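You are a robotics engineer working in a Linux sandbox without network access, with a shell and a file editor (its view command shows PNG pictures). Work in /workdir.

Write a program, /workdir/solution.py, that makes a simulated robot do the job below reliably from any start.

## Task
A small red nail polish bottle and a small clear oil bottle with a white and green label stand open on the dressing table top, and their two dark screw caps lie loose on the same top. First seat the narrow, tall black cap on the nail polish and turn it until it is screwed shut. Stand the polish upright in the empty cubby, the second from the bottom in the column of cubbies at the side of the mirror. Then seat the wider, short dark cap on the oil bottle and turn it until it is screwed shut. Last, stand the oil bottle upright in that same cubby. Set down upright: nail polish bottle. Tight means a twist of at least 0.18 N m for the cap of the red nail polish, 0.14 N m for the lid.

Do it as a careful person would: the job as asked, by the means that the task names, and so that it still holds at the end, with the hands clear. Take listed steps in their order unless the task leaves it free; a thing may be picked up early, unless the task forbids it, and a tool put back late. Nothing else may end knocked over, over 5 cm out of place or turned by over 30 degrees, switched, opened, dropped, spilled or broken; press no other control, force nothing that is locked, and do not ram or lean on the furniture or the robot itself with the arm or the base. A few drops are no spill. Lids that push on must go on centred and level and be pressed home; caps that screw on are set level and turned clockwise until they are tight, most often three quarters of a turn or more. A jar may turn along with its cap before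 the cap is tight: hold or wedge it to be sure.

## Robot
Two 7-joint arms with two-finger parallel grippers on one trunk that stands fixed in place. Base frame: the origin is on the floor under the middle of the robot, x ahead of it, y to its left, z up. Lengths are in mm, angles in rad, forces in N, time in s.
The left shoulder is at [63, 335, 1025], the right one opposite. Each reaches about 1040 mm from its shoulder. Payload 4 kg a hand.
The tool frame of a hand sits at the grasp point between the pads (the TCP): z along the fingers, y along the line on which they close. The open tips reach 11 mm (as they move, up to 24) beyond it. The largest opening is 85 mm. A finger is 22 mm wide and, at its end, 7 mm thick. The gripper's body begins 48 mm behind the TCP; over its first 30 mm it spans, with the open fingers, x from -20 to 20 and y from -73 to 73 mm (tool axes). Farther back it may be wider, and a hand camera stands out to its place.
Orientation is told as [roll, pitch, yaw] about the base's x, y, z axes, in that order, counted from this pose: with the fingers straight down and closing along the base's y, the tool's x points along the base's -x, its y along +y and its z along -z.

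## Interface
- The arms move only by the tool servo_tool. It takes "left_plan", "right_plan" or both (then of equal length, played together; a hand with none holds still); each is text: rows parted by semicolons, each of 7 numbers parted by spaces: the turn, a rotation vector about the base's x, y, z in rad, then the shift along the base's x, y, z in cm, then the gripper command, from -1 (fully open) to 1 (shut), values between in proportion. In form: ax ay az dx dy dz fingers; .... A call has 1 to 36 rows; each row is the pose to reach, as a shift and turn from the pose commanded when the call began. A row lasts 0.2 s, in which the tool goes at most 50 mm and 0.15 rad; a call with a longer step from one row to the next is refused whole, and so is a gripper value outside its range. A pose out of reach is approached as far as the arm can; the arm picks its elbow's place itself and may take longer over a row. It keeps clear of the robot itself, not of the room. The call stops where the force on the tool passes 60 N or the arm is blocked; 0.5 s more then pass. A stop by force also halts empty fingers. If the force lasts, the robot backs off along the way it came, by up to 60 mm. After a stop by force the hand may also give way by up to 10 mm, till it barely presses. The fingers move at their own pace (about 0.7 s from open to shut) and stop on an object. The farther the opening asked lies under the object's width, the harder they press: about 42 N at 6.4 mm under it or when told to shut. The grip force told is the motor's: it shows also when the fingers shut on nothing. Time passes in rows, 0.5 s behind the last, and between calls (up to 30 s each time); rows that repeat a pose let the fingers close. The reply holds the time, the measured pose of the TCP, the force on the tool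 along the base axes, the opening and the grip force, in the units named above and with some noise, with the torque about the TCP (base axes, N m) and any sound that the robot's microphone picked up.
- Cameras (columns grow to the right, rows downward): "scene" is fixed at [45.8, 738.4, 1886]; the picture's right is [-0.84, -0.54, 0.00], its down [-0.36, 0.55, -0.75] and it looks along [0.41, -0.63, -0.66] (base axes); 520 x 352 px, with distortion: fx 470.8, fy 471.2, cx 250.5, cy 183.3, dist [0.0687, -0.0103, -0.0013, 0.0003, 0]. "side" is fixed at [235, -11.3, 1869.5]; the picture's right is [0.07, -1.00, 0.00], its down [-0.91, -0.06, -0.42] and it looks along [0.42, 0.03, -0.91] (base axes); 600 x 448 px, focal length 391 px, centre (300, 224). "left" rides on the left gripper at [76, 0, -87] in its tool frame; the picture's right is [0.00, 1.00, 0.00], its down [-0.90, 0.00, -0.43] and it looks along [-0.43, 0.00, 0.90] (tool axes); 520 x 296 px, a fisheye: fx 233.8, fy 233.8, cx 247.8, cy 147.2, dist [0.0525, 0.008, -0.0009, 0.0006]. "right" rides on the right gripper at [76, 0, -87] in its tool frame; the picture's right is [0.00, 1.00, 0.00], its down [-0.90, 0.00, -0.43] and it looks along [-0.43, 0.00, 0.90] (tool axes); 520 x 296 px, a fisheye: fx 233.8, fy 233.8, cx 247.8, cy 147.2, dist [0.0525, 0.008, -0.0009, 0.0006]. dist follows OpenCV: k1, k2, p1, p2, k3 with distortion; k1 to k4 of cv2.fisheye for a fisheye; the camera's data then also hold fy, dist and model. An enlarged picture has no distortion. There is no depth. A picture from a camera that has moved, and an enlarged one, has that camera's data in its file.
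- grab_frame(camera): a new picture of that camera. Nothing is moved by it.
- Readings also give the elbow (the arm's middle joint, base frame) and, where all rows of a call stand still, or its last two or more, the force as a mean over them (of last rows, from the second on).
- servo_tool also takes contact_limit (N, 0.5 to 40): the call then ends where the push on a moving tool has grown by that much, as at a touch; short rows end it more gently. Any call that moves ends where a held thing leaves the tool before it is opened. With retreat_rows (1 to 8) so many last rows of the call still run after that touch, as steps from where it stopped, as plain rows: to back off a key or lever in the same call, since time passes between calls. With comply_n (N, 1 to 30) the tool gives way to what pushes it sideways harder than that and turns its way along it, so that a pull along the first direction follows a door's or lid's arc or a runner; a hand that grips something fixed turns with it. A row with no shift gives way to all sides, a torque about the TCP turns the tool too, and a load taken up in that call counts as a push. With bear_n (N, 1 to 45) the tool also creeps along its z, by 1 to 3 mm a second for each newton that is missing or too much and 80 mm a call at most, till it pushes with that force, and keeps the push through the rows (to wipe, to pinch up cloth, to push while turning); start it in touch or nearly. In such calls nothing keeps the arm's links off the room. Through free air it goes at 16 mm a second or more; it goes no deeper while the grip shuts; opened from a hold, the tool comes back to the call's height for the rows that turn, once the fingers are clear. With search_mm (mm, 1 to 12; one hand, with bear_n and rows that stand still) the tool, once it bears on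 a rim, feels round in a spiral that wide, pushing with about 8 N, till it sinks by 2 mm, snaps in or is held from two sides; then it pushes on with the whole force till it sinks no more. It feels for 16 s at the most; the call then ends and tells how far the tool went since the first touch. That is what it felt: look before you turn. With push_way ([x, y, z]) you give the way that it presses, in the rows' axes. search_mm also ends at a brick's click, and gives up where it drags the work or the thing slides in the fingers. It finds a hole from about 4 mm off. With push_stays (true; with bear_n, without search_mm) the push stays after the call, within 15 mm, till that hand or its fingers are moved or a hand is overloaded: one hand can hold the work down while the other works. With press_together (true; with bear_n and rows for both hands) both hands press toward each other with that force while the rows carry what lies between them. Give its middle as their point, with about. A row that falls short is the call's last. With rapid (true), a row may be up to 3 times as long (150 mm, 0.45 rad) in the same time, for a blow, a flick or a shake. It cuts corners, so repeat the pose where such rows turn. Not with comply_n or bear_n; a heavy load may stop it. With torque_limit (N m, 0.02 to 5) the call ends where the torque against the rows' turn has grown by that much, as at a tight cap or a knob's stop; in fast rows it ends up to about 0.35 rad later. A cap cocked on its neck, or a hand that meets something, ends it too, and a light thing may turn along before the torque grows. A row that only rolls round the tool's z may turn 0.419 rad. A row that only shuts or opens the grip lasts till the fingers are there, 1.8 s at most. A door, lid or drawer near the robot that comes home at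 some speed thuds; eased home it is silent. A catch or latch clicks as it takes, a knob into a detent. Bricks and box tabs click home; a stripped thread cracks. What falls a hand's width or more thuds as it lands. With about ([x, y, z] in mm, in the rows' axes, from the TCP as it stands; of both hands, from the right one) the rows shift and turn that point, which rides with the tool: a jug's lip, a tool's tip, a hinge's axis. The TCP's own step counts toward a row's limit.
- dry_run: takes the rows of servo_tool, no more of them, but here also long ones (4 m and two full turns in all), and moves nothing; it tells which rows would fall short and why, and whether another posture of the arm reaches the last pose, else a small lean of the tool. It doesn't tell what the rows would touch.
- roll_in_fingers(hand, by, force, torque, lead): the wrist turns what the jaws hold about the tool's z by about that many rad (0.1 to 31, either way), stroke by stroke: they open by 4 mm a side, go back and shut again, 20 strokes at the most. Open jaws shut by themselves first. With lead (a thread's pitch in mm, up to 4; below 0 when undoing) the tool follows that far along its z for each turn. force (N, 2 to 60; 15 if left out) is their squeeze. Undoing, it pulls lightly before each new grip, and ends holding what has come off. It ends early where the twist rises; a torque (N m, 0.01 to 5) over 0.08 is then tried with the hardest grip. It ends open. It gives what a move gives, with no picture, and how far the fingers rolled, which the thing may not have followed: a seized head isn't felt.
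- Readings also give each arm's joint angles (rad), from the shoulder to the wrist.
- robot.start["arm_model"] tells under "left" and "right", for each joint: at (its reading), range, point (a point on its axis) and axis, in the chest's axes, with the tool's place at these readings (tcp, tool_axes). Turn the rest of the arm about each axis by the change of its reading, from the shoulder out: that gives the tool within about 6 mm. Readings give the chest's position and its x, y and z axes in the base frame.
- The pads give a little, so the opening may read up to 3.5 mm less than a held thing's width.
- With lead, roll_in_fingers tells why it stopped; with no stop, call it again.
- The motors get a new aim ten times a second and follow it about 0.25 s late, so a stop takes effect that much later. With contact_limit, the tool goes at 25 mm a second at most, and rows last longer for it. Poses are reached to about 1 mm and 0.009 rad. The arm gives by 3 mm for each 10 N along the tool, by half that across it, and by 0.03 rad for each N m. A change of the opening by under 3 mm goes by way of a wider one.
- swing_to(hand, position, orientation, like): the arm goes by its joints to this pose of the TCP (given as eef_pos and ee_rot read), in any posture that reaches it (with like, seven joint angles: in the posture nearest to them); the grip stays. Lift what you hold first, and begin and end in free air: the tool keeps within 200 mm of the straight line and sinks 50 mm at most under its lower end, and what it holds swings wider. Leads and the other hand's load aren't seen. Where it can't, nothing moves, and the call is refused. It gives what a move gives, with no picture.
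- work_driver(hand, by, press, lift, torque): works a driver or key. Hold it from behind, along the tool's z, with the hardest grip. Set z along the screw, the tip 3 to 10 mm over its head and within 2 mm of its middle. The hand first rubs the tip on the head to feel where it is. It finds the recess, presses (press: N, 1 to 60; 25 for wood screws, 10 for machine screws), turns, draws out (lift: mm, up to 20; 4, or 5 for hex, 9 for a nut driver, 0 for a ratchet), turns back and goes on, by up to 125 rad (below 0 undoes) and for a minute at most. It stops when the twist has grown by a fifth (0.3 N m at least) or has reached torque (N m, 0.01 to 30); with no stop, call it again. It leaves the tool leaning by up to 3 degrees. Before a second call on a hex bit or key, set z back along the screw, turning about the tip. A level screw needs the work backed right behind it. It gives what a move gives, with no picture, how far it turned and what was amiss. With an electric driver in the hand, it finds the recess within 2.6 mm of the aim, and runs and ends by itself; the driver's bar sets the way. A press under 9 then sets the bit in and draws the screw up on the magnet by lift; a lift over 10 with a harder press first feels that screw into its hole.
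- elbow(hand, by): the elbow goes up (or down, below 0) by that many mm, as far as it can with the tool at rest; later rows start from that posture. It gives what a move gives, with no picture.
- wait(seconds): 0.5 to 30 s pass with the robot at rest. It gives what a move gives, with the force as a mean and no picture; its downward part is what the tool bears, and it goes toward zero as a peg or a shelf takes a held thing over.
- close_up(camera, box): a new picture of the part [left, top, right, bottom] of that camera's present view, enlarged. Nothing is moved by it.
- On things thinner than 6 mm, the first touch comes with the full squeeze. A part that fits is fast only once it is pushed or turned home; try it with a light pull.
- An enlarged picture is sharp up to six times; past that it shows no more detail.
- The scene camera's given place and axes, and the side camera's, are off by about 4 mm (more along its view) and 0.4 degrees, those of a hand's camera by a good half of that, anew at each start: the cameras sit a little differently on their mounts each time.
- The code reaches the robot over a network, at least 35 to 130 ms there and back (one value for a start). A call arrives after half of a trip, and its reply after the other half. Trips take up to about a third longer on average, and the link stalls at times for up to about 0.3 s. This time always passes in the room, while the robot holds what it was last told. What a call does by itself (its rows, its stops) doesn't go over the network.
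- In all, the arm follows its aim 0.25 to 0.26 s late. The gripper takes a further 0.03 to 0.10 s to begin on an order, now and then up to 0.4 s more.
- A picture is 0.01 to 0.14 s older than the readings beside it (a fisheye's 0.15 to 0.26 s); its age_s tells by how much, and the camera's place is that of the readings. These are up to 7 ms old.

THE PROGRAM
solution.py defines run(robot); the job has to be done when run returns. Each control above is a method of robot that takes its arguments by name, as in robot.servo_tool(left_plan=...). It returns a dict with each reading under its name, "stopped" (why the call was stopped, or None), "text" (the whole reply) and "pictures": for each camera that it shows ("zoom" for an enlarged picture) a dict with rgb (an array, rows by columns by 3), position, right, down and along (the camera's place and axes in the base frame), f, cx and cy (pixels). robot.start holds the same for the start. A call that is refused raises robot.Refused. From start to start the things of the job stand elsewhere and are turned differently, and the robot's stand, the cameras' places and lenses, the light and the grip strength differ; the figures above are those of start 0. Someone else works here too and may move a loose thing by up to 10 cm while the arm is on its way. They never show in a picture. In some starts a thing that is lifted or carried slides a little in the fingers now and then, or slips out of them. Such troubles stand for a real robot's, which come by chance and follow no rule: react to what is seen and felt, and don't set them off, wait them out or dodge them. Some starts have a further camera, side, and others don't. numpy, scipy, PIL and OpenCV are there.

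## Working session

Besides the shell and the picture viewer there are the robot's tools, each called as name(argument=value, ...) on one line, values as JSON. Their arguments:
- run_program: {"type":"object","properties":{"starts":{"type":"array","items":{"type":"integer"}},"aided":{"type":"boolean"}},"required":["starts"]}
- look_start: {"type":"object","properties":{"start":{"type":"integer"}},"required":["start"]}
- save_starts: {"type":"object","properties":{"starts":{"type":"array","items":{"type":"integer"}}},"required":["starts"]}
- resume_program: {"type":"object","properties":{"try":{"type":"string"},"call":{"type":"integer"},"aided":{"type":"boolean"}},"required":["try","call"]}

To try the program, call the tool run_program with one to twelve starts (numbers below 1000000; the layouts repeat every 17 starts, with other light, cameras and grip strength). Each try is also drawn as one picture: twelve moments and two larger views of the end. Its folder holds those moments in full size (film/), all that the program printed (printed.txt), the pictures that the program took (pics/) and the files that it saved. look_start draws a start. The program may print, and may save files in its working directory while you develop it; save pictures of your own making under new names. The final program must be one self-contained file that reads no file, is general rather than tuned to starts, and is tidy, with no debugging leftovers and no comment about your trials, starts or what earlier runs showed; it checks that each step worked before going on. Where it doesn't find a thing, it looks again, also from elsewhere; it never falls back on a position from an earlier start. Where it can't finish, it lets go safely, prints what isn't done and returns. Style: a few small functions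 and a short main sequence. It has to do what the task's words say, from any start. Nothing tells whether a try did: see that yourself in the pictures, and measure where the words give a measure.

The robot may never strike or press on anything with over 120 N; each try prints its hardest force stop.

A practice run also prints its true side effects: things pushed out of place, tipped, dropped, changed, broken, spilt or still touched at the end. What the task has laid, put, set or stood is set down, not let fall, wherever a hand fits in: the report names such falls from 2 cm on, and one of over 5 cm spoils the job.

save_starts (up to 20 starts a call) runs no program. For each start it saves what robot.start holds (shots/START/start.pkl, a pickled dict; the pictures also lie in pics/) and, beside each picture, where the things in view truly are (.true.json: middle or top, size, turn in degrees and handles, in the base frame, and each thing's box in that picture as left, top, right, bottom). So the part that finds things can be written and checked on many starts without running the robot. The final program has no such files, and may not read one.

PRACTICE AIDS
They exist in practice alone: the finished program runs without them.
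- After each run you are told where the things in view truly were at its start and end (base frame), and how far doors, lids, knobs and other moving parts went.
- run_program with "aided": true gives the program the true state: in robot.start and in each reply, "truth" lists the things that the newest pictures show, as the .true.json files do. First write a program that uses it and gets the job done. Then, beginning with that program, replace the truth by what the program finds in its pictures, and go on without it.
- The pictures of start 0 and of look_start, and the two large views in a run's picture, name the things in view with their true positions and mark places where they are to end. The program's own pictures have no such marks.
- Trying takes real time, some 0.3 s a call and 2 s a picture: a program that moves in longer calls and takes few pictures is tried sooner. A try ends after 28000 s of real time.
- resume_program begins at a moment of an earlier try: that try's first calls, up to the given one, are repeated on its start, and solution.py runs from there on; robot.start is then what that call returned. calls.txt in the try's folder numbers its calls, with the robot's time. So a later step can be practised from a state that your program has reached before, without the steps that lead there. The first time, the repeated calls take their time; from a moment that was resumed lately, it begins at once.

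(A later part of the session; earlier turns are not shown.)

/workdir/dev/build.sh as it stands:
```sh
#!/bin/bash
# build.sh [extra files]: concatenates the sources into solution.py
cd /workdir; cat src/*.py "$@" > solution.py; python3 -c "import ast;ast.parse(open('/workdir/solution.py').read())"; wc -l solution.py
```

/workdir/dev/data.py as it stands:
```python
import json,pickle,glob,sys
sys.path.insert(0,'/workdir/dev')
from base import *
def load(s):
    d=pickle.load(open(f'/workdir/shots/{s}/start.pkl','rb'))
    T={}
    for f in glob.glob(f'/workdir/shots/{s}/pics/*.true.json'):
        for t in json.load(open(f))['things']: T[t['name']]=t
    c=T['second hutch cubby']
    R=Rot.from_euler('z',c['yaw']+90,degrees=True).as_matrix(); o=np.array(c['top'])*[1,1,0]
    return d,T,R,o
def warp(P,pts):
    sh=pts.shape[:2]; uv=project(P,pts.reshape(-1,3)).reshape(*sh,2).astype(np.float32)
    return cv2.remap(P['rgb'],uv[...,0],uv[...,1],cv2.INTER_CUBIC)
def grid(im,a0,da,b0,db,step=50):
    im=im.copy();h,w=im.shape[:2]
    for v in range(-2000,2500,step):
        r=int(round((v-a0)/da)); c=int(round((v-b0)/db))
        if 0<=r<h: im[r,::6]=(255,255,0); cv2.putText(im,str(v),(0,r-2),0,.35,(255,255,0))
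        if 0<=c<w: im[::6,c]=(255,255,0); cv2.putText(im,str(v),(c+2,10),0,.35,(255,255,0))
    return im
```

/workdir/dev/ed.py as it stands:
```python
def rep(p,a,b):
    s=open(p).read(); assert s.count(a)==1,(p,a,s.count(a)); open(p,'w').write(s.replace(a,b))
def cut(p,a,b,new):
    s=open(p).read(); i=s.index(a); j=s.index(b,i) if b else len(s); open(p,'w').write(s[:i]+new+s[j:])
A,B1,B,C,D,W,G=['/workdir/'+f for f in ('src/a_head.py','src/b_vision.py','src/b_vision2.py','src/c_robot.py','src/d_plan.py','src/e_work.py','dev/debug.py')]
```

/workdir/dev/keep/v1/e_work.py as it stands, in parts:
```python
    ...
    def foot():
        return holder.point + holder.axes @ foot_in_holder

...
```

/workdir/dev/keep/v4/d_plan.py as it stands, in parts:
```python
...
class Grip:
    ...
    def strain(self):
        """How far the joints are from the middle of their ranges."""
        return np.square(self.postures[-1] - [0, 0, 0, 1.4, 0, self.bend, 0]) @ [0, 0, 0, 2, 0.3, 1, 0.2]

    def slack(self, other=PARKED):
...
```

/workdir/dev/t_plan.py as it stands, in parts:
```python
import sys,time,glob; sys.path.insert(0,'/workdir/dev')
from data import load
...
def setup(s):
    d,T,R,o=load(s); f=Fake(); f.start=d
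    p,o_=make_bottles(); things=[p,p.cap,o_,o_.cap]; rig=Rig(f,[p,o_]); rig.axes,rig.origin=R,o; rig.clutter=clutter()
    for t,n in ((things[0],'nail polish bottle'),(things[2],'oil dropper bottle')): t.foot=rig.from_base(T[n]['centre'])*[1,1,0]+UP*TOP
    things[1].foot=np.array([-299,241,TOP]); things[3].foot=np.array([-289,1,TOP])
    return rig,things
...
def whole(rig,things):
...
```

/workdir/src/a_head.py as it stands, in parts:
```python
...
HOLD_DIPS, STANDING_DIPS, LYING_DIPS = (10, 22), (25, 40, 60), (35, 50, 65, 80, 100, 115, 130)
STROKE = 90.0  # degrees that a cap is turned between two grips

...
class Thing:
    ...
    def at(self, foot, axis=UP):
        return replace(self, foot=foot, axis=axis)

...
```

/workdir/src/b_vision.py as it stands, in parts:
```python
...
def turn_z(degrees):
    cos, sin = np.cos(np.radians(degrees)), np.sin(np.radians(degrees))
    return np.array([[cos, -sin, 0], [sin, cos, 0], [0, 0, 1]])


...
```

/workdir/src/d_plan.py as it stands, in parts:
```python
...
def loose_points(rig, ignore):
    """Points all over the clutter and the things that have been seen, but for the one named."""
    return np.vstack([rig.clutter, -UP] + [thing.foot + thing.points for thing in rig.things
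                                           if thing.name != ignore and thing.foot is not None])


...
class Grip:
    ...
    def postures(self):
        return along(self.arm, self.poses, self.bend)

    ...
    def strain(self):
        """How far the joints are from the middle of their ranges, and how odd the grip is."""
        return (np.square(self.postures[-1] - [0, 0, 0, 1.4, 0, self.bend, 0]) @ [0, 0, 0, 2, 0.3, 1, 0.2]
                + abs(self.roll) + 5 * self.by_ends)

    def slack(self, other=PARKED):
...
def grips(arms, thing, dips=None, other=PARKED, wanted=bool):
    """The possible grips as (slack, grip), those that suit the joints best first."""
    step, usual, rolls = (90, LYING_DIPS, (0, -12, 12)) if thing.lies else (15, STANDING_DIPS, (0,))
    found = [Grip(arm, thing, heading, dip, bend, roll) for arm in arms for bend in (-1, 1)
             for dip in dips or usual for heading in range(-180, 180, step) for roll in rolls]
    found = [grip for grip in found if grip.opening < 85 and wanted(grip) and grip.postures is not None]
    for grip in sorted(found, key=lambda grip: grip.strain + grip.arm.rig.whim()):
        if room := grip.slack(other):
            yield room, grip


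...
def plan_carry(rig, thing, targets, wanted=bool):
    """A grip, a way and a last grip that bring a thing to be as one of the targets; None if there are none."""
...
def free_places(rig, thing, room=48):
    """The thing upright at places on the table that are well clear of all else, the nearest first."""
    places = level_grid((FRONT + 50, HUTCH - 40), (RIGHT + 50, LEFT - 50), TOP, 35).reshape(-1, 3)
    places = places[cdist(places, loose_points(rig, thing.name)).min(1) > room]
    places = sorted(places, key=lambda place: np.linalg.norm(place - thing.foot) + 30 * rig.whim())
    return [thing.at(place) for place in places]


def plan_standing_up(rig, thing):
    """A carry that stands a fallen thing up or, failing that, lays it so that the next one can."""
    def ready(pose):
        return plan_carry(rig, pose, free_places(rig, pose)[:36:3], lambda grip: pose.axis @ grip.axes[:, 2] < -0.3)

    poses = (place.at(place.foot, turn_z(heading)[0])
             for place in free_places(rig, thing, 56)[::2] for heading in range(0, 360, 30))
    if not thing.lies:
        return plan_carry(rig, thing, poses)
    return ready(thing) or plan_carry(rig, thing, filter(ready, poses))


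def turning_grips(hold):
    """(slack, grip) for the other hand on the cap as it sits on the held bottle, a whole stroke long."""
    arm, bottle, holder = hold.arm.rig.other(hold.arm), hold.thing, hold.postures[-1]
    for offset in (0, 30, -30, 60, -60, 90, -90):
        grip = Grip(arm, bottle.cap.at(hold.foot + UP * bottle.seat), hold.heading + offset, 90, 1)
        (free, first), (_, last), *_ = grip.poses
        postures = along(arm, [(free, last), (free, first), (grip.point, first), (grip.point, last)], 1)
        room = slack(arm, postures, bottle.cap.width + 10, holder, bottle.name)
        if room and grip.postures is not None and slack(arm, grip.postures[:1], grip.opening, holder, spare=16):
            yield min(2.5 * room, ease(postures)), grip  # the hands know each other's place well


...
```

run_program(starts=[151,152,153,155,156,157], aided=true)

```text
start 151: the program ran to its end; ended at 935 s after 413 calls; force stops 0; side effects: none; picture: runs/026_start151/film.png
truly, at the start (base frame, mm): nail polish bottle middle [704.0, 95.0, 769.0], turned 92.0 degrees; second hutch cubby top [805.0, -212.0, 1078.0], turned -135.0 degrees; oil dropper bottle middle [825.0, 134.0, 790.0], turned -20.0 degrees
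truly, at the end (base frame, mm): nail polish bottle middle [692.0, 63.0, 769.0], turned -7.0 degrees; second hutch cubby top [805.0, -212.0, 1078.0], turned -135.0 degrees; oil dropper bottle middle [661.0, -107.0, 790.0], turned 128.0 degrees; lid middle [604.0, -14.0, 759.0], turned -144.0 degrees; cap of the red nail polish middle [795.0, 177.0, 758.0], turned 177.0 degrees; upper dressing table drawer middle [693.0, -35.0, 644.0], slid to 0.0 (shut 0.0, open 265.0); miniature perfume bottle middle [888.0, -47.0, 916.0], turned -135.0 degrees; perfume cap middle [888.0, -47.0, 928.0], turned -135.0 degrees; body lotion bottle middle [824.0, -134.0, 965.0], turned -95.0 degrees; blue lid middle [913.0, -46.0, 925.0], turned -135.0 degrees; lotion cap middle [824.0, -134.0, 1024.0], turned -95.0 degrees; tube cap middle [779.0, -214.0, 913.0], turned -115.0 degrees; shampoo bottle middle [894.0, -94.0, 975.0], turned -75.0 degrees; hand cream tube middle [779.0, -214.0, 977.0], turned -115.0 degrees; used tissue middle [757.0, -232.0, 765.0], its own corners [[733.0, -286.0, 757.0], [797.0, -258.0, 750.0], [765.0, -207.0, 750.0], [705.0, -210.0, 750.0]], 46% lying open; water spray bottle middle [951.0, -43.0, 970.0], turned -135.0 degrees
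truly, parts that move: upper dressing table drawer slides from 0 (shut) to 265 (open) mm: 0 at the start, 0 to 0 on the way, 0 at the end; lower dressing table drawer slides from 0 (shut) to 265 (open) mm: 0 at the start, 0 to 0 on the way, 0 at the end; hair pin case lid turns from 0 (shut) to 115 (open) degrees: -0 at the start, -0 to -0 on the way, -0 at the end; white roller drum turns from 0 (shut) to 360 (open) degrees: -1.6 at the start, -1.6 to -1.6 on the way, -1.6 at the end; wide dressing table drawer slides from 0 (shut) to 265 (open) mm: 0 at the start, 0 to 0 on the way, 0 at the end; water spray pump slides from 0 (shut) to 5 (open) mm: -0 at the start, -0 to -0 on the way, -0 at the end

start 152: the program ran to its end; ended at 717 s after 304 calls; force stops 0; side effects: none; picture: runs/026_start152/film.png
truly, at the start (base frame, mm): nail polish bottle middle [491.0, 18.0, 769.0], turned -48.0 degrees; second hutch cubby top [734.0, -212.0, 1078.0], turned -135.0 degrees; oil dropper bottle middle [559.0, 32.0, 790.0], turned -154.0 degrees; hair spray can middle [707.0, -269.0, 1377.0], turned -135.0 degrees; lid middle [707.0, -269.0, 1444.0], turned -135.0 degrees
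truly, at the end (base frame, mm): nail polish bottle middle [542.0, -103.0, 769.0], turned 29.0 degrees; second hutch cubby top [734.0, -212.0, 1078.0], turned -135.0 degrees; oil dropper bottle middle [615.0, 62.0, 790.0], turned 137.0 degrees; lid middle [540.0, -13.0, 759.0], turned -112.0 degrees; upper dressing table drawer middle [622.0, -35.0, 644.0], slid to 0.0 (shut 0.0, open 265.0); cap of the red nail polish middle [705.0, 162.0, 758.0], turned 157.0 degrees; tube cap middle [709.0, -213.0, 913.0], turned -115.0 degrees; body lotion bottle middle [754.0, -134.0, 965.0], turned -95.0 degrees; used tissue middle [686.0, -232.0, 765.0], its own corners [[663.0, -286.0, 757.0], [726.0, -258.0, 750.0], [695.0, -207.0, 750.0], [634.0, -210.0, 750.0]], 46% lying open; hand cream tube middle [709.0, -213.0, 977.0], turned -115.0 degrees; lotion cap middle [754.0, -134.0, 1024.0], turned -95.0 degrees; miniature perfume bottle middle [817.0, -47.0, 916.0], turned -135.0 degrees; perfume cap middle [817.0, -47.0, 928.0], turned -135.0 degrees; eye gel pot middle [843.0, -46.0, 916.0], turned -135.0 degrees; shampoo bottle middle [824.0, -94.0, 975.0], turned -75.0 degrees; blue lid middle [843.0, -46.0, 925.0], turned -135.0 degrees
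truly, parts that move: upper dressing table drawer slides from 0 (shut) to 265 (open) mm: 0 at the start, 0 to 0 on the way, 0 at the end; lower dressing table drawer slides from 0 (shut) to 265 (open) mm: 0 at the start, 0 to 0 on the way, 0 at the end; hair pin case lid turns from 0 (shut) to 115 (open) degrees: -0 at the start, -0 to -0 on the way, -0 at the end; white roller drum turns from 0 (shut) to 360 (open) degrees: -1.6 at the start, -1.6 to -1.6 on the way, -1.6 at the end; wide dressing table drawer slides from 0 (shut) to 265 (open) mm: 0 at the start, 0 to 0 on the way, 0 at the end; water spray pump slides from 0 (shut) to 5 (open) mm: -0 at the start, -0 to -0 on the way, -0 at the end

start 153: the program ran to its end; ended at 737 s after 319 calls; force stops 0; side effects: none; picture: runs/026_start153/film.png
truly, at the start (base frame, mm): nail polish bottle middle [531.0, 66.0, 769.0], turned -34.0 degrees; second hutch cubby top [819.0, -81.0, 1078.0], turned -90.0 degrees; oil dropper bottle middle [475.0, 166.0, 790.0], turned -129.0 degrees
truly, at the end (base frame, mm): nail polish bottle middle [543.0, 71.0, 769.0], turned -81.0 degrees; second hutch cubby top [819.0, -81.0, 1078.0], turned -90.0 degrees; oil dropper bottle middle [497.0, 264.0, 790.0], turned 108.0 degrees; lid middle [530.0, -35.0, 759.0], turned -104.0 degrees; tube cap middle [802.0, -100.0, 913.0], turned -70.0 degrees; upper dressing table drawer middle [614.0, -35.0, 644.0], slid to 0.0 (shut 0.0, open 265.0); used tissue middle [799.0, -129.0, 765.0], its own corners [[821.0, -184.0, 757.0], [846.0, -119.0, 750.0], [787.0, -105.0, 750.0], [747.0, -150.0, 750.0]], 46% lying open; hand cream tube middle [802.0, -100.0, 977.0], turned -70.0 degrees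; body lotion bottle middle [778.0, -12.0, 965.0], turned -50.0 degrees; lotion cap middle [778.0, -12.0, 1024.0], turned -50.0 degrees; miniature perfume bottle middle [762.0, 94.0, 916.0], turned -90.0 degrees; perfume cap middle [762.0, 94.0, 928.0], turned -90.0 degrees; cap of the red nail polish middle [538.0, 171.0, 764.0], turned 24.0 degrees; shampoo bottle middle [799.0, 66.0, 975.0], turned -30.0 degrees; eye gel pot middle [779.0, 113.0, 916.0], turned -90.0 degrees; blue lid middle [779.0, 113.0, 925.0], turned -90.0 degrees
truly, parts that move: water spray pump slides from 0 (shut) to 5 (open) mm: -0 at the start, -0 to -0 on the way, -0 at the end; upper dressing table drawer slides from 0 (shut) to 265 (open) mm: 0 at the start, 0 to 0 on the way, 0 at the end; lower dressing table drawer slides from 0 (shut) to 265 (open) mm: 0 at the start, 0 to 0 on the way, 0 at the end; hair pin case lid turns from 0 (shut) to 115 (open) degrees: -0 at the start, -0 to -0 on the way, -0 at the end; white roller drum turns from 0 (shut) to 360 (open) degrees: -1.6 at the start, -1.6 to -1.6 on the way, -1.6 at the end; wide dressing table drawer slides from 0 (shut) to 265 (open) mm: 0 at the start, 0 to 0 on the way, 0 at the end; bare refill drum turns from 0 (shut) to 360 (open) degrees: 0 at the start, 0 to 0 on the way, 0 at the end; scent pump slides from 0 (shut) to 2 (open) mm: -0 at the start, -0 to -0 on the way, -0 at the end

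start 155: the program ran to its end; ended at 638 s after 292 calls; force stops 0; side effects: none; picture: runs/026_start155/film.png
truly, at the start (base frame, mm): nail polish bottle middle [641.0, -122.0, 769.0], turned 147.0 degrees; second hutch cubby top [734.0, -212.0, 1078.0], turned -135.0 degrees; oil dropper bottle middle [745.0, 7.0, 790.0], turned 164.0 degrees; hair spray can middle [707.0, -269.0, 1377.0], turned -135.0 degrees; lid middle [707.0, -269.0, 1444.0], turned -135.0 degrees
truly, at the end (base frame, mm): nail polish bottle middle [614.0, -138.0, 769.0], turned 168.0 degrees; second hutch cubby top [734.0, -212.0, 1078.0], turned -135.0 degrees; oil dropper bottle middle [756.0, 10.0, 790.0], turned 79.0 degrees; lid middle [528.0, -17.0, 759.0], turned -107.0 degrees; cap of the red nail polish middle [710.0, 160.0, 764.0], turned -139.0 degrees; upper dressing table drawer middle [622.0, -35.0, 644.0], slid to 0.0 (shut 0.0, open 265.0); miniature perfume bottle middle [817.0, -47.0, 916.0], turned -135.0 degrees; perfume cap middle [817.0, -47.0, 928.0], turned -135.0 degrees; body lotion bottle middle [754.0, -134.0, 965.0], turned -95.0 degrees; eye gel pot middle [843.0, -46.0, 916.0], turned -135.0 degrees; blue lid middle [843.0, -46.0, 925.0], turned -135.0 degrees; lotion cap middle [754.0, -134.0, 1024.0], turned -95.0 degrees; shampoo bottle middle [824.0, -94.0, 975.0], turned -75.0 degrees; tube cap middle [709.0, -213.0, 913.0], turned -115.0 degrees; hand cream tube middle [709.0, -213.0, 977.0], turned -115.0 degrees; water spray bottle middle [880.0, -43.0, 970.0], turned -135.0 degrees
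truly, parts that move: upper dressing table drawer slides from 0 (shut) to 265 (open) mm: 0 at the start, 0 to 0 on the way, 0 at the end; lower dressing table drawer slides from 0 (shut) to 265 (open) mm: 0 at the start, 0 to 0 on the way, 0 at the end; hair pin case lid turns from 0 (shut) to 115 (open) degrees: -0 at the start, -0 to -0 on the way, -0 at the end; white roller drum turns from 0 (shut) to 360 (open) degrees: -1.6 at the start, -1.6 to -1.6 on the way, -1.6 at the end; water spray pump slides from 0 (shut) to 5 (open) mm: -0 at the start, -0 to -0 on the way, -0 at the end; wide dressing table drawer slides from 0 (shut) to 265 (open) mm: 0 at the start, 0 to 0 on the way, 0 at the end

start 156: the program ran to its end; ended at 644 s after 288 calls; force stops 0; side effects: none; picture: runs/026_start156/film.png
truly, at the start (base frame, mm): nail polish bottle middle [804.0, 90.0, 769.0], turned 14.0 degrees; second hutch cubby top [805.0, -212.0, 1078.0], turned -135.0 degrees; oil dropper bottle middle [675.0, 45.0, 790.0], turned 120.0 degrees
truly, at the end (base frame, mm): nail polish bottle middle [804.0, 80.0, 769.0], turned -18.0 degrees; second hutch cubby top [805.0, -212.0, 1078.0], turned -135.0 degrees; oil dropper bottle middle [682.0, 62.0, 790.0], turned 125.0 degrees; lid middle [611.0, -18.0, 759.0], turned -118.0 degrees; upper dressing table drawer middle [693.0, -35.0, 644.0], slid to 0.0 (shut 0.0, open 265.0); cap of the red nail polish middle [830.0, 159.0, 764.0], turned -172.0 degrees; body lotion bottle middle [824.0, -134.0, 965.0], turned -95.0 degrees; tube cap middle [779.0, -214.0, 913.0], turned -115.0 degrees; miniature perfume bottle middle [888.0, -47.0, 916.0], turned -135.0 degrees; perfume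 cap middle [888.0, -47.0, 928.0], turned -135.0 degrees; hand cream tube middle [779.0, -214.0, 977.0], turned -115.0 degrees; lotion cap middle [824.0, -134.0, 1024.0], turned -95.0 degrees; used tissue middle [757.0, -232.0, 765.0], its own corners [[733.0, -286.0, 757.0], [797.0, -258.0, 750.0], [765.0, -207.0, 750.0], [705.0, -210.0, 750.0]], 46% lying open; eye gel pot middle [913.0, -46.0, 916.0], turned -135.0 degrees; blue lid middle [913.0, -46.0, 925.0], turned -135.0 degrees; shampoo bottle middle [894.0, -94.0, 975.0], turned -75.0 degrees
truly, parts that move: white roller drum turns from 0 (shut) to 360 (open) degrees: -1.6 at the start, -1.6 to -1.6 on the way, -1.6 at the end; hair pin case lid turns from 0 (shut) to 115 (open) degrees: -0 at the start, -0 to -0 on the way, -0 at the end; upper dressing table drawer slides from 0 (shut) to 265 (open) mm: 0 at the start, 0 to 0 on the way, 0 at the end; wide dressing table drawer slides from 0 (shut) to 265 (open) mm: 0 at the start, 0 to 0 on the way, 0 at the end; water spray pump slides from 0 (shut) to 5 (open) mm: -0 at the start, -0 to -0 on the way, -0 at the end; lower dressing table drawer slides from 0 (shut) to 265 (open) mm: 0 at the start, 0 to 0 on the way, 0 at the end

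start 157: the program ran to its end; ended at 689 s after 293 calls; force stops 0; side effects: none; picture: runs/026_start157/film.png
truly, at the start (base frame, mm): nail polish bottle middle [816.0, 57.0, 769.0], turned -131.0 degrees; second hutch cubby top [734.0, -212.0, 1078.0], turned -135.0 degrees; oil dropper bottle middle [574.0, -141.0, 790.0], turned -148.0 degrees; hair spray can middle [707.0, -269.0, 1377.0], turned -135.0 degrees; lid middle [707.0, -269.0, 1444.0], turned -135.0 degrees
truly, at the end (base frame, mm): nail polish bottle middle [787.0, 85.0, 769.0], turned -129.0 degrees; second hutch cubby top [734.0, -212.0, 1078.0], turned -135.0 degrees; oil dropper bottle middle [564.0, -132.0, 790.0], turned -139.0 degrees; lid middle [539.0, -8.0, 759.0], turned -108.0 degrees; upper dressing table drawer middle [622.0, -35.0, 644.0], slid to 0.0 (shut 0.0, open 265.0); tube cap middle [709.0, -214.0, 913.0], turned -115.0 degrees; used tissue middle [686.0, -232.0, 765.0], its own corners [[663.0, -286.0, 757.0], [726.0, -258.0, 750.0], [694.0, -207.0, 750.0], [634.0, -210.0, 750.0]], 46% lying open; hand cream tube middle [709.0, -214.0, 977.0], turned -115.0 degrees; body lotion bottle middle [754.0, -134.0, 965.0], turned -95.0 degrees; lotion cap middle [754.0, -134.0, 1024.0], turned -95.0 degrees; cap of the red nail polish middle [709.0, 155.0, 764.0], turned -104.0 degrees; miniature perfume bottle middle [817.0, -47.0, 916.0], turned -135.0 degrees; perfume cap middle [817.0, -47.0, 928.0], turned -135.0 degrees; shampoo bottle middle [824.0, -94.0, 975.0], turned -75.0 degrees; eye gel pot middle [843.0, -46.0, 916.0], turned -135.0 degrees; blue lid middle [843.0, -46.0, 925.0], turned -135.0 degrees
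truly, parts that move: water spray pump slides from 0 (shut) to 5 (open) mm: -0 at the start, -0 to -0 on the way, -0 at the end; hair pin case lid turns from 0 (shut) to 115 (open) degrees: -0 at the start, -0 to -0 on the way, -0 at the end; white roller drum turns from 0 (shut) to 360 (open) degrees: -1.6 at the start, -1.6 to -1.6 on the way, -1.6 at the end; wide dressing table drawer slides from 0 (shut) to 265 (open) mm: 0 at the start, 0 to 0 on the way, 0 at the end; upper dressing table drawer slides from 0 (shut) to 265 (open) mm: 0 at the start, 0 to 0 on the way, 0 at the end; scent pump slides from 0 (shut) to 2 (open) mm: -0 at the start, -0 to -0 on the way, -0 at the end; lower dressing table drawer slides from 0 (shut) to 265 (open) mm: 0 at the start, 0 to 0 on the way, 0 at the end; bare refill drum turns from 0 (shut) to 360 (open) degrees: 0 at the start, 0 to 0 on the way, 0 at the end
```

```bash
cd /workdir && for d in runs/026*; do echo $d; grep -E "KIND|FAILED|stopped" $d/log.txt | grep -v "KIND OK" | cut -c1-190 | sed 's/^#[0-9]* [0-9]*s r[0-9]*/  /' | tr '\n' ';' | sed 's/  */ /g'; echo; done; grep -B12 FAILED runs/026_start151/log.txt | cut -c1-190 | tail -50
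```

```text
runs/026_start151
 KIND ends nail polish 0; KIND roll nail polish -12; FAILED the left hand does not hold the nail polish ['carry', 'follow', 'check_grip']; KIND none ends oil bottle; KIND roll oil bottle -12; stopped: stopped in row 22 (left hand): the held thing left the tool; the commanded pose is now the measured one; FAILED the left hand was stopped: stopped in row 22 (left hand): the held thing left the tool; the commanded pose is now the measured one ['carry', 'follow', 'move']; KIND ends tall cap 0; KIND roll tall cap 12; FAILED the left hand does not hold the tall cap ['carry', 'grasp', 'check_grip']; KIND ends short cap 0; KIND roll short cap -12;
runs/026_start152
 KIND ends nail polish 0; KIND roll nail polish 12; KIND none ends oil bottle; KIND roll oil bottle -12; KIND ends tall cap 0; KIND roll tall cap -12; FAILED the left hand does not hold the tall cap ['carry', 'grasp', 'check_grip']; FAILED the left hand does not hold the tall cap ['carry', 'grasp', 'check_grip']; KIND ends short cap 0; FAILED the short cap has moved ['carry', 'grasp']; KIND roll short cap 12;
runs/026_start153
 KIND ends nail polish 0; KIND roll nail polish -12; KIND none ends oil bottle; KIND roll oil bottle 12; KIND ends tall cap 0; KIND roll tall cap 12; FAILED the left hand does not hold the tall cap ['carry', 'grasp', 'check_grip']; KIND ends short cap 0; stopped: stopped in row 7 (left hand): the held thing left the tool; the commanded pose is now the measured one; FAILED the left hand was stopped: stopped in row 7 (left hand): the held thing left the tool; the commanded pose is now the measured one ['carry', 'follow', 'move']; KIND roll short cap -12;
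runs/026_start155
 FAILED the nail polish is not where it was expected ['carry', 'grasp', 'look']; KIND roll nail polish -12; KIND none ends oil bottle; KIND roll oil bottle -12; KIND ends tall cap 0; KIND roll tall cap 12; FAILED the left hand does not hold the tall cap ['carry', 'grasp', 'check_grip']; KIND ends short cap 0; KIND roll short cap -12;
runs/026_start156
 KIND ends nail polish 0; stopped: stopped in row 2 (left hand): the held thing left the tool; the commanded pose is now the measured one; FAILED the left hand was stopped: stopped in row 2 (left hand): the held thing left the tool; the commanded pose is now the measured one ['carry', 'follow', 'move']; KIND roll nail polish 12; KIND none ends oil bottle; KIND roll oil bottle 12; KIND ends tall cap 0; KIND roll tall cap -12; FAILED the left hand does not hold the tall cap ['carry', 'grasp', 'check_grip']; KIND ends short cap 0; KIND roll short cap -12;
runs/026_start157
 KIND none ends nail polish; KIND roll nail polish -12; KIND none ends oil bottle; KIND roll oil bottle -12; KIND ends tall cap 0; FAILED the left hand does not hold the tall cap ['carry', 'grasp', 'check_grip']; KIND roll tall cap -12; FAILED the left hand does not hold the tall cap ['carry', 'grasp', 'check_grip']; KIND ends short cap 0; KIND roll short cap 12;
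#44 94s r108 carry nail polish <left [-284.  142.] h27 d80 b1 ends> <left [-284.  142.] h-30 d80 b1 ends>
#48 103s r115 look7 left nail polish 0.883 [-287.1, 137.1, 750.0] moved [-3.2, -4.4] err [0.4, -2.67] 762.000 96 axis [-0.45, 0.89, 0.0]  
#51 106s r119 look8 left nail polish 0.850 [-287.1, 137.1, 750.0] moved [0.0, 0.0] err [0.4, -2.67] 762.000 96 axis [-0.41, 0.91, 0.0]  
#55 114s r127    off left [-1.1, -1.19, -1.21]
#57 123s r135 touch False 5.994 40.3
#58 126s r142 touch True 0.894 40.3
#63 131s r151 look9 left nail polish 0.888 [-285.3, 140.4, 750.0] moved [-1.3, -1.6] err [-2.06, -2.16] 762.000 96 axis [0.45, 0.89, 0.0]  REC
#63 131s r151 KIND OK ends nail polish
#63 131s r152 KIND roll nail polish -12
#63 131s r152 carry nail polish <left [-285.  140.] h63 d80 b1 roll> <left [-284.  142.] h-30 d80 b1>
#67 141s r162 look10 left nail polish 0.884 [-280.5, 139.6, 750.0] moved [4.8, -0.8] err [2.74, -2.96] 762.000 96 axis [0.41, 0.91, 0.0]  
#70 145s r166 look11 left nail polish 0.857 [-280.1, 139.6, 750.0] moved [0.4, 0.0] err [3.14, -2.96] 762.000 96 axis [0.41, 0.91, 0.0]  
#73 150s r171 FAILED the left hand does not hold the nail polish ['carry', 'follow', 'check_grip']
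--
#141 304s r352 carry oil bottle <left [-228.  259.] h-15 d40 b1> <left [-214.  247.] h-210 d130 b1>
#150 325s r367 look22 left oil bottle 0.695 [-230.0, 251.0, 750.0] moved [-1.6, -8.0] err [-1.75, -3.87] 790.000 0  
#153 327s r370 look23 left oil bottle 0.681 [-230.4, 251.8, 750.0] moved [-0.4, 0.8] err [-2.15, -3.07] 790.000 0  
#158 346s r390 touch False 13.748 31.1
#159 351s r397 touch True 0.448 31.1
#164 357s r407 look24 left oil bottle 0.663 [-211.6, 245.7, 750.0] moved [2.4, -1.3] err [3.91, 2.13] 766.000 90 axis [-0.87, 0.5, 0.0]  REC
#164 357s r408 KIND none ends oil bottle
#164 357s r408 KIND roll oil bottle -12
#164 357s r408 carry oil bottle <left [-212.  246.] h-210 d130 b1 roll> <left [-214.  247.] h-15 d40 b1>
#168 364s r414 look25 left oil bottle 0.677 [-211.2, 245.3, 750.0] moved [0.4, -0.4] err [4.31, 1.73] 766.000 90 axis [-0.87, 0.5, 0.0]  
#171 368s r418 look26 left oil bottle 0.584 [-207.2, 244.1, 750.0] moved [4.0, -1.2] err [8.31, 0.53] 766.000 90 axis [-0.87, 0.5, 0.0]  
#175 379s r429    stopped: stopped in row 22 (left hand): the held thing left the tool; the commanded pose is now the measured one
#175 379s r429 FAILED the left hand was stopped: stopped in row 22 (left hand): the held thing left the tool; the commanded pose is now the measured one ['carry', 'follow', 'move']
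--
#300 683s r889 touch True 4.368 17.3
#305 689s r897 look45 left tall cap 0.672 [-283.5, 242.7, 750.0] moved [0.5, -4.3] err [-1.8, -4.35] 758.000 99 axis [1.0, -0.0, 0.0]  REC
#305 689s r897 KIND OK roll tall cap
#305 689s r897 carry tall cap <left [-284.  243.] h90 d65 b1 ends> <left [-284.  247.] h30 d65 b1 ends>
#310 702s r908 look46 left tall cap 0.776 [-278.3, 245.1, 750.0] moved [5.2, 2.4] err [3.4, -1.95] 758.000 99 axis [1.0, -0.0, 0.0]  
#313 706s r912 look47 left tall cap 0.795 [-278.3, 245.1, 750.0] moved [0.0, 0.0] err [3.4, -1.95] 758.000 99 axis [1.0, -0.0, 0.0]  
#318 721s r928 touch False 5.301 28.7
#319 724s r931 touch True -1.199 28.7
#324 729s r938 look48 left tall cap 0.698 [-280.1, 246.1, 750.0] moved [3.9, -0.9] err [0.89, -3.07] 758.000 99 axis [0.5, -0.87, 0.0]  REC
#324 729s r938 carry tall cap <left [-280.  246.] h-60 d115 b1 roll> <left [-284.  247.] h-30 d25 b1>
#328 739s r948 look49 left tall cap 0.682 [-284.5, 248.1, 750.0] moved [-4.4, 2.0] err [-3.51, -1.07] 758.000 99 axis [0.54, -0.84, 0.0]  
#331 743s r951 look50 left tall cap 0.648 [-283.7, 247.3, 750.0] moved [0.8, -0.8] err [-2.71, -1.87] 758.000 99 axis [0.5, -0.87, 0.0]  
#333 747s r956 FAILED the left hand does not hold the tall cap ['carry', 'grasp', 'check_grip']
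```

```bash
cd /workdir && cat > /tmp/e.py <<'EOF'
import sys; sys.path.insert(0,'/workdir/dev')
from ed import *
cut(D,'def plan_standing_up','def turning_grips','''def plan_standing_up(rig, thing):
    """A carry that stands a fallen thing up or, failing that, lays it so that the next one can."""
    def stand(pose, roll=0):
        return plan_carry(rig, pose, free_places(rig, pose)[:36:3],
                          lambda grip: grip.dip > 110 and abs(grip.roll) == roll)

    poses = [place.at(place.foot, turn_z(heading)[0])
             for place in free_places(rig, thing, 56)[::2] for heading in range(0, 360, 30)]
    if not thing.lies:
        return plan_carry(rig, thing, poses)
    return (stand(thing) or plan_carry(rig, thing, filter(stand, poses), lambda grip: not grip.roll)
            or stand(thing, ROLL) or plan_carry(rig, thing, filter(stand, poses), lambda grip: grip.roll))


''')
rep(D,'(0, -12, 12)','(0, -ROLL, ROLL)')
rep(A,'STROKE = 90.0','ROLL = 12.0  # degrees that a hand may lean aside over a lying thing\nSTROKE = 90.0')
rep(D,'''                + abs(self.roll) + 5 * self.by_ends)''','''                + 5 * self.by_ends)''')
rep(D,'''        """How far the joints are from the middle of their ranges, and how odd the grip is."""
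        return (np.square(self.postures[-1] - [0, 0, 0, 1.4, 0, self.bend, 0]) @ [0, 0, 0, 2, 0.3, 1, 0.2]
                + 5 * self.by_ends)
''','''        """How far the joints are from the middle of their ranges."""
        return np.square(self.postures[-1] - [0, 0, 0, 1.4, 0, self.bend, 0]) @ [0, 0, 0, 2, 0.3, 1, 0.2]
''')
EOF
python3 /tmp/e.py
cat > dev/t_mov.py <<'EOF'
import sys; sys.path.insert(0,'/workdir/dev')
from t_plan import *
def case(i):
    R=np.random.default_rng(i); s=R.integers(17); rig,things=setup(s); t=things[R.choice([0,0,0,0,2,1,3])]; f=t.foot
    while True:
        t.foot=f+turn_z(R.uniform(0,360))[0]*R.uniform(30,100)
        if cdist(t.foot+t.points,loose_points(rig,t.name)).min()>12 and -350<t.foot[0]<-85 and t.foot[1]>-95: break
    return rig,things,f'{i} L{s} {t.name} '+str([t.foot[:2].round().astype(int).tolist() for t in things])
if __name__=='__main__':
  for i in (range(int(sys.argv[1]),int(sys.argv[2])) if sys.argv[1]!='l' else map(int,sys.argv[2:])):
    rig,things,head=case(i); print('case',head,flush=True); whole(rig,things)
EOF
grep -h -A12 -E "FAILED the (nail polish|oil bottle|tall cap|short cap) (is not where|has moved)" runs/02[2-5]*/log.txt | grep -E "FAILED|likely" | grep -A1 FAILED | grep -v "^--" | cut -c1-110 | head -60
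export OMP_NUM_THREADS=1; (timeout 560 python3 dev/t_mov.py 0 60 > /tmp/l0.txt &  timeout 560 python3 dev/t_mov.py 100 160 > /tmp/l1.txt; wait); cat /tmp/l0.txt /tmp/l1.txt | grep -c case;  cat /tmp/l0.txt /tmp/l1.txt | grep -B2 FAILED | cut -c1-200
```

```text
#71 184s r331 FAILED the nail polish is not where it was expected ['screw_shut', 'grasp', 'measure', 'look']
#84 207s r371 likely nail polish [-265.0, 199.0, 750.0] 0.758
#29 78s r173 FAILED the nail polish is not where it was expected ['screw_shut', 'arrange', 'carry', 'grasp', '
#46 110s r224 likely nail polish [-169.0, 208.0, 750.0] 0.707
#194 416s r832 FAILED the oil bottle is not where it was expected ['screw_shut', 'arrange', 'carry', 'grasp', 
#205 434s r867 likely oil bottle [-67.0, 214.0, 750.0] 0.322
#213 452s r901 FAILED no way was found to bring the things to where they are needed ['take_stock', 'take_stock
#225 480s r943 likely oil bottle [-64.0, 214.0, 750.0] 0.280
#33 95s r230 FAILED the nail polish is not where it was expected ['screw_shut', 'arrange', 'carry', 'grasp', '
#49 124s r277 likely nail polish [-232.0, 304.0, 750.0] 0.810
#30 81s r167 FAILED the nail polish is not where it was expected ['screw_shut', 'arrange', 'carry', 'grasp', '
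#49 116s r224 likely nail polish [-295.0, 136.0, 750.0] 0.779
#59 135s r212 FAILED the nail polish is not where it was expected ['screw_shut', 'grasp', 'look']
#76 166s r262 likely nail polish [-319.0, 193.0, 750.0] 0.811
#33 66s r103 FAILED the nail polish is not where it was expected ['screw_shut', 'grasp', 'look']
#53 100s r140 likely nail polish [-232.0, 133.0, 750.0] 0.837
#31 78s r148 FAILED the nail polish is not where it was expected ['screw_shut', 'arrange', 'carry', 'grasp', '
#44 96s r170 likely nail polish [-160.0, 256.0, 750.0] 0.792
#32 64s r118 FAILED the tall cap has moved ['take_stock', 'take_stock', 'carry', 'grasp']
#48 98s r153 likely nail polish [-289.0, 205.0, 750.0] 0.675
#61 138s r177 FAILED the nail polish is not where it was expected ['screw_shut', 'grasp', 'look']
#77 170s r224 likely nail polish [-331.0, 223.0, 750.0] 0.655
#30 85s r256 FAILED the nail polish is not where it was expected ['screw_shut', 'arrange', 'carry', 'grasp', '
#50 120s r296 likely nail polish [-127.0, 292.0, 750.0] 0.746
#32 82s r184 FAILED the nail polish is not where it was expected ['screw_shut', 'arrange', 'carry', 'grasp', '
#46 108s r220 likely nail polish [-151.0, 58.0, 750.0] 0.788
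#29 76s r152 FAILED the nail polish is not where it was expected ['screw_shut', 'arrange', 'carry', 'grasp', '
#43 101s r183 likely nail polish [-250.0, 277.0, 750.0] 0.740
#33 92s r243 FAILED the nail polish is not where it was expected ['screw_shut', 'arrange', 'carry', 'grasp', '
#48 114s r271 likely nail polish [-256.0, 58.0, 750.0] 0.786
#87 219s r366 FAILED the nail polish is not where it was expected ['screw_shut', 'grasp', 'look']
#107 260s r412 likely nail polish [-112.0, -50.0, 750.0] 0.780
#33 93s r221 FAILED the nail polish is not where it was expected ['screw_shut', 'arrange', 'carry', 'grasp', '
#49 117s r257 likely nail polish [-211.0, 328.0, 750.0] 0.818
#176 336s r535 FAILED the nail polish is not where it was expected ['take_stock', 'take_stock', 'carry', 'look
#187 355s r605 likely nail polish [-199.0, 37.0, 750.0] 0.560
#203 414s r657 FAILED the right hand was stopped: stopped in row 5 (right hand): the held thing left the tool;
#220 447s r726 likely nail polish [-199.0, 31.0, 750.0] 0.625
46
```

```bash
cd /workdir && grep -h -o -i -E "(sound|heard)[^|]*" runs/02[3-6]*/full.txt | sed -E 's/[0-9.]+/N/g' | sort | uniq -c | sort -rn | head; sed -n 1,12p runs/024_start1001/full.txt | cut -c1-900; mkdir -p dev/keep/v5; cp src/* dev/keep/v5/; dev/build.sh dev/debug.py
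```

```text
     13 heard: thud
      1 heard: thud, thud, thud 
#1 swing_to {'hand': 'right', 'orientation': [-0.0, 0.04, 2.94], 'like': [-0.2, -0.3, 0.0, 1.95, 0.0, 1.45, 0.0], 'position': [260.4, -374.92, 1092.8]} 
    time_s: 10.4 | left_eef_pos: [337.5, 166.6, 1243.0] | left_ee_rot: [0.0, 0.0, 0.0] | left_ft_force: [0.2, -0.4, 0.1] | left_wrist_torque: [0.0, 0.0, -0.03] | left_gripper_width: 85.1 | left_grasp_force: 0.1 | left_joint angles: [0.333, 0.07, -0.22, 1.152, 0.016, 1.92, 2.595] | left_elbow: [91.2, 325.9, 1445.1] | right_eef_pos: [260.4, -374.9, 1092.6] | right_ee_rot: [0.0, 0.04, 2.939] | right_ft_force: [-0.2, -0.6, -0.6] | right_wrist_torque: [0.01, 0.03, 0.0] | right_gripper_width: 84.9 | right_grasp_force: 0.1 | right_joint angles: [-0.194, -0.29, 0.023, 1.944, 0.007, 1.449, 0.012] | right_elbow: [-58.2, -310.1, 1427.5] | chest position: [-0.1, -0.1, 1024.9] | chest axes: [[1.0, 0.0, 0.0], [0.0, 1.0, 0.0], [0.0, 0.0, 1.0]]
#2 swing_to {'hand': 'left', 'orientation': [-0.29, 0.55, 0.79], 'like': [-0.01, 0.21, -0.11, 1.6, -0.59, 1.46, 2.27], 'position': [408.4, 130.58, 1110.2]} 
    time_s: 13.0 | left_eef_pos: [408.7, 130.7, 1110.2] | left_ee_rot: [-0.295, 0.55, 0.79] | left_ft_force: [-0.3, -0.7, -0.1] | left_wrist_torque: [0.0, 0.01, -0.01] | left_gripper_width: 85.1 | left_grasp_force: 0.0 | left_joint angles: [-0.019, 0.216, -0.105, 1.592, -0.586, 1.473, 2.285] | left_elbow: [150.2, 338.5, 1434.9] | right_eef_pos: [260.4, -374.8, 1092.5] | right_ee_rot: [0.002, 0.038, 2.941] | right_ft_force: [0.2, 0.5, -0.3] | right_wrist_torque: [-0.02, 0.01, -0.01] | right_gripper_width: 84.9 | right_grasp_force: 0.1 | right_joint angles: [-0.194, -0.29, 0.023, 1.944, 0.007, 1.449, 0.012] | right_elbow: [-58.2, -310.1, 1427.5] | chest position: [-0.1, -0.1, 1024.9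] | chest axes: [[1.0, 0.0, 0.0], [0.0, 1.0, 0.0], [0.0, 0.0, 1.0]]
#3 swing_to {'hand': 'left', 'orientation': [0.35, 0.88, 2.54], 'like': [-0.35, 0.35, 0.0, 2.04, -1.2, 1.01, 1.95], 'position': [520.93, 243.55, 1002.52]} 
    time_s: 15.5 | left_eef_pos: [520.9, 244.2, 1002.7] | left_ee_rot: [0.358, 0.873, 2.538] | left_ft_force: [0.5, -1.2, -0.9] | left_wrist_torque: [0.01, -0.02, 0.04] | left_gripper_width: 85.1 | left_grasp_force: 0.1 | left_joint angles: [-0.368, 0.361, -0.002, 2.03, -1.178, 1.025, 1.944] | left_elbow: [196.7, 388.3, 1417.8] | right_eef_pos: [260.4, -374.8, 1092.5] | right_ee_rot: [0.002, 0.038, 2.941] | right_ft_force: [-0.2, 0.2, -0.1] | right_wrist_torque: [0.02, 0.02, 0.01] | right_gripper_width: 84.9 | right_grasp_force: 0.1 | right_joint angles: [-0.194, -0.29, 0.023, 1.944, 0.007, 1.449, 0.012] | right_elbow: [-58.2, -310.1, 1427.5] | chest position: [-0.1, -0.1, 1024.9] | chest axes: [[1.0, 0.0001, 0.0], [-0.0001, 1.0, 0.0], [0.0, 0.0, 1.0]]
#4 close_up {'camera': 'left', 'box': [170, 0, 349, 179]} 
    2.45 times; it has an f, cx and cy of its own
#5 close_up {'camera': 'left', 'box': [42, 0, 224, 181]} 
    1.83 times; it has an f, cx and cy of its own
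#6 close_up {'camera': 'left', 'box': [0, 3, 150, 154]} 
    1.02 times; it has an f, cx and cy of its own
1325 solution.py
```

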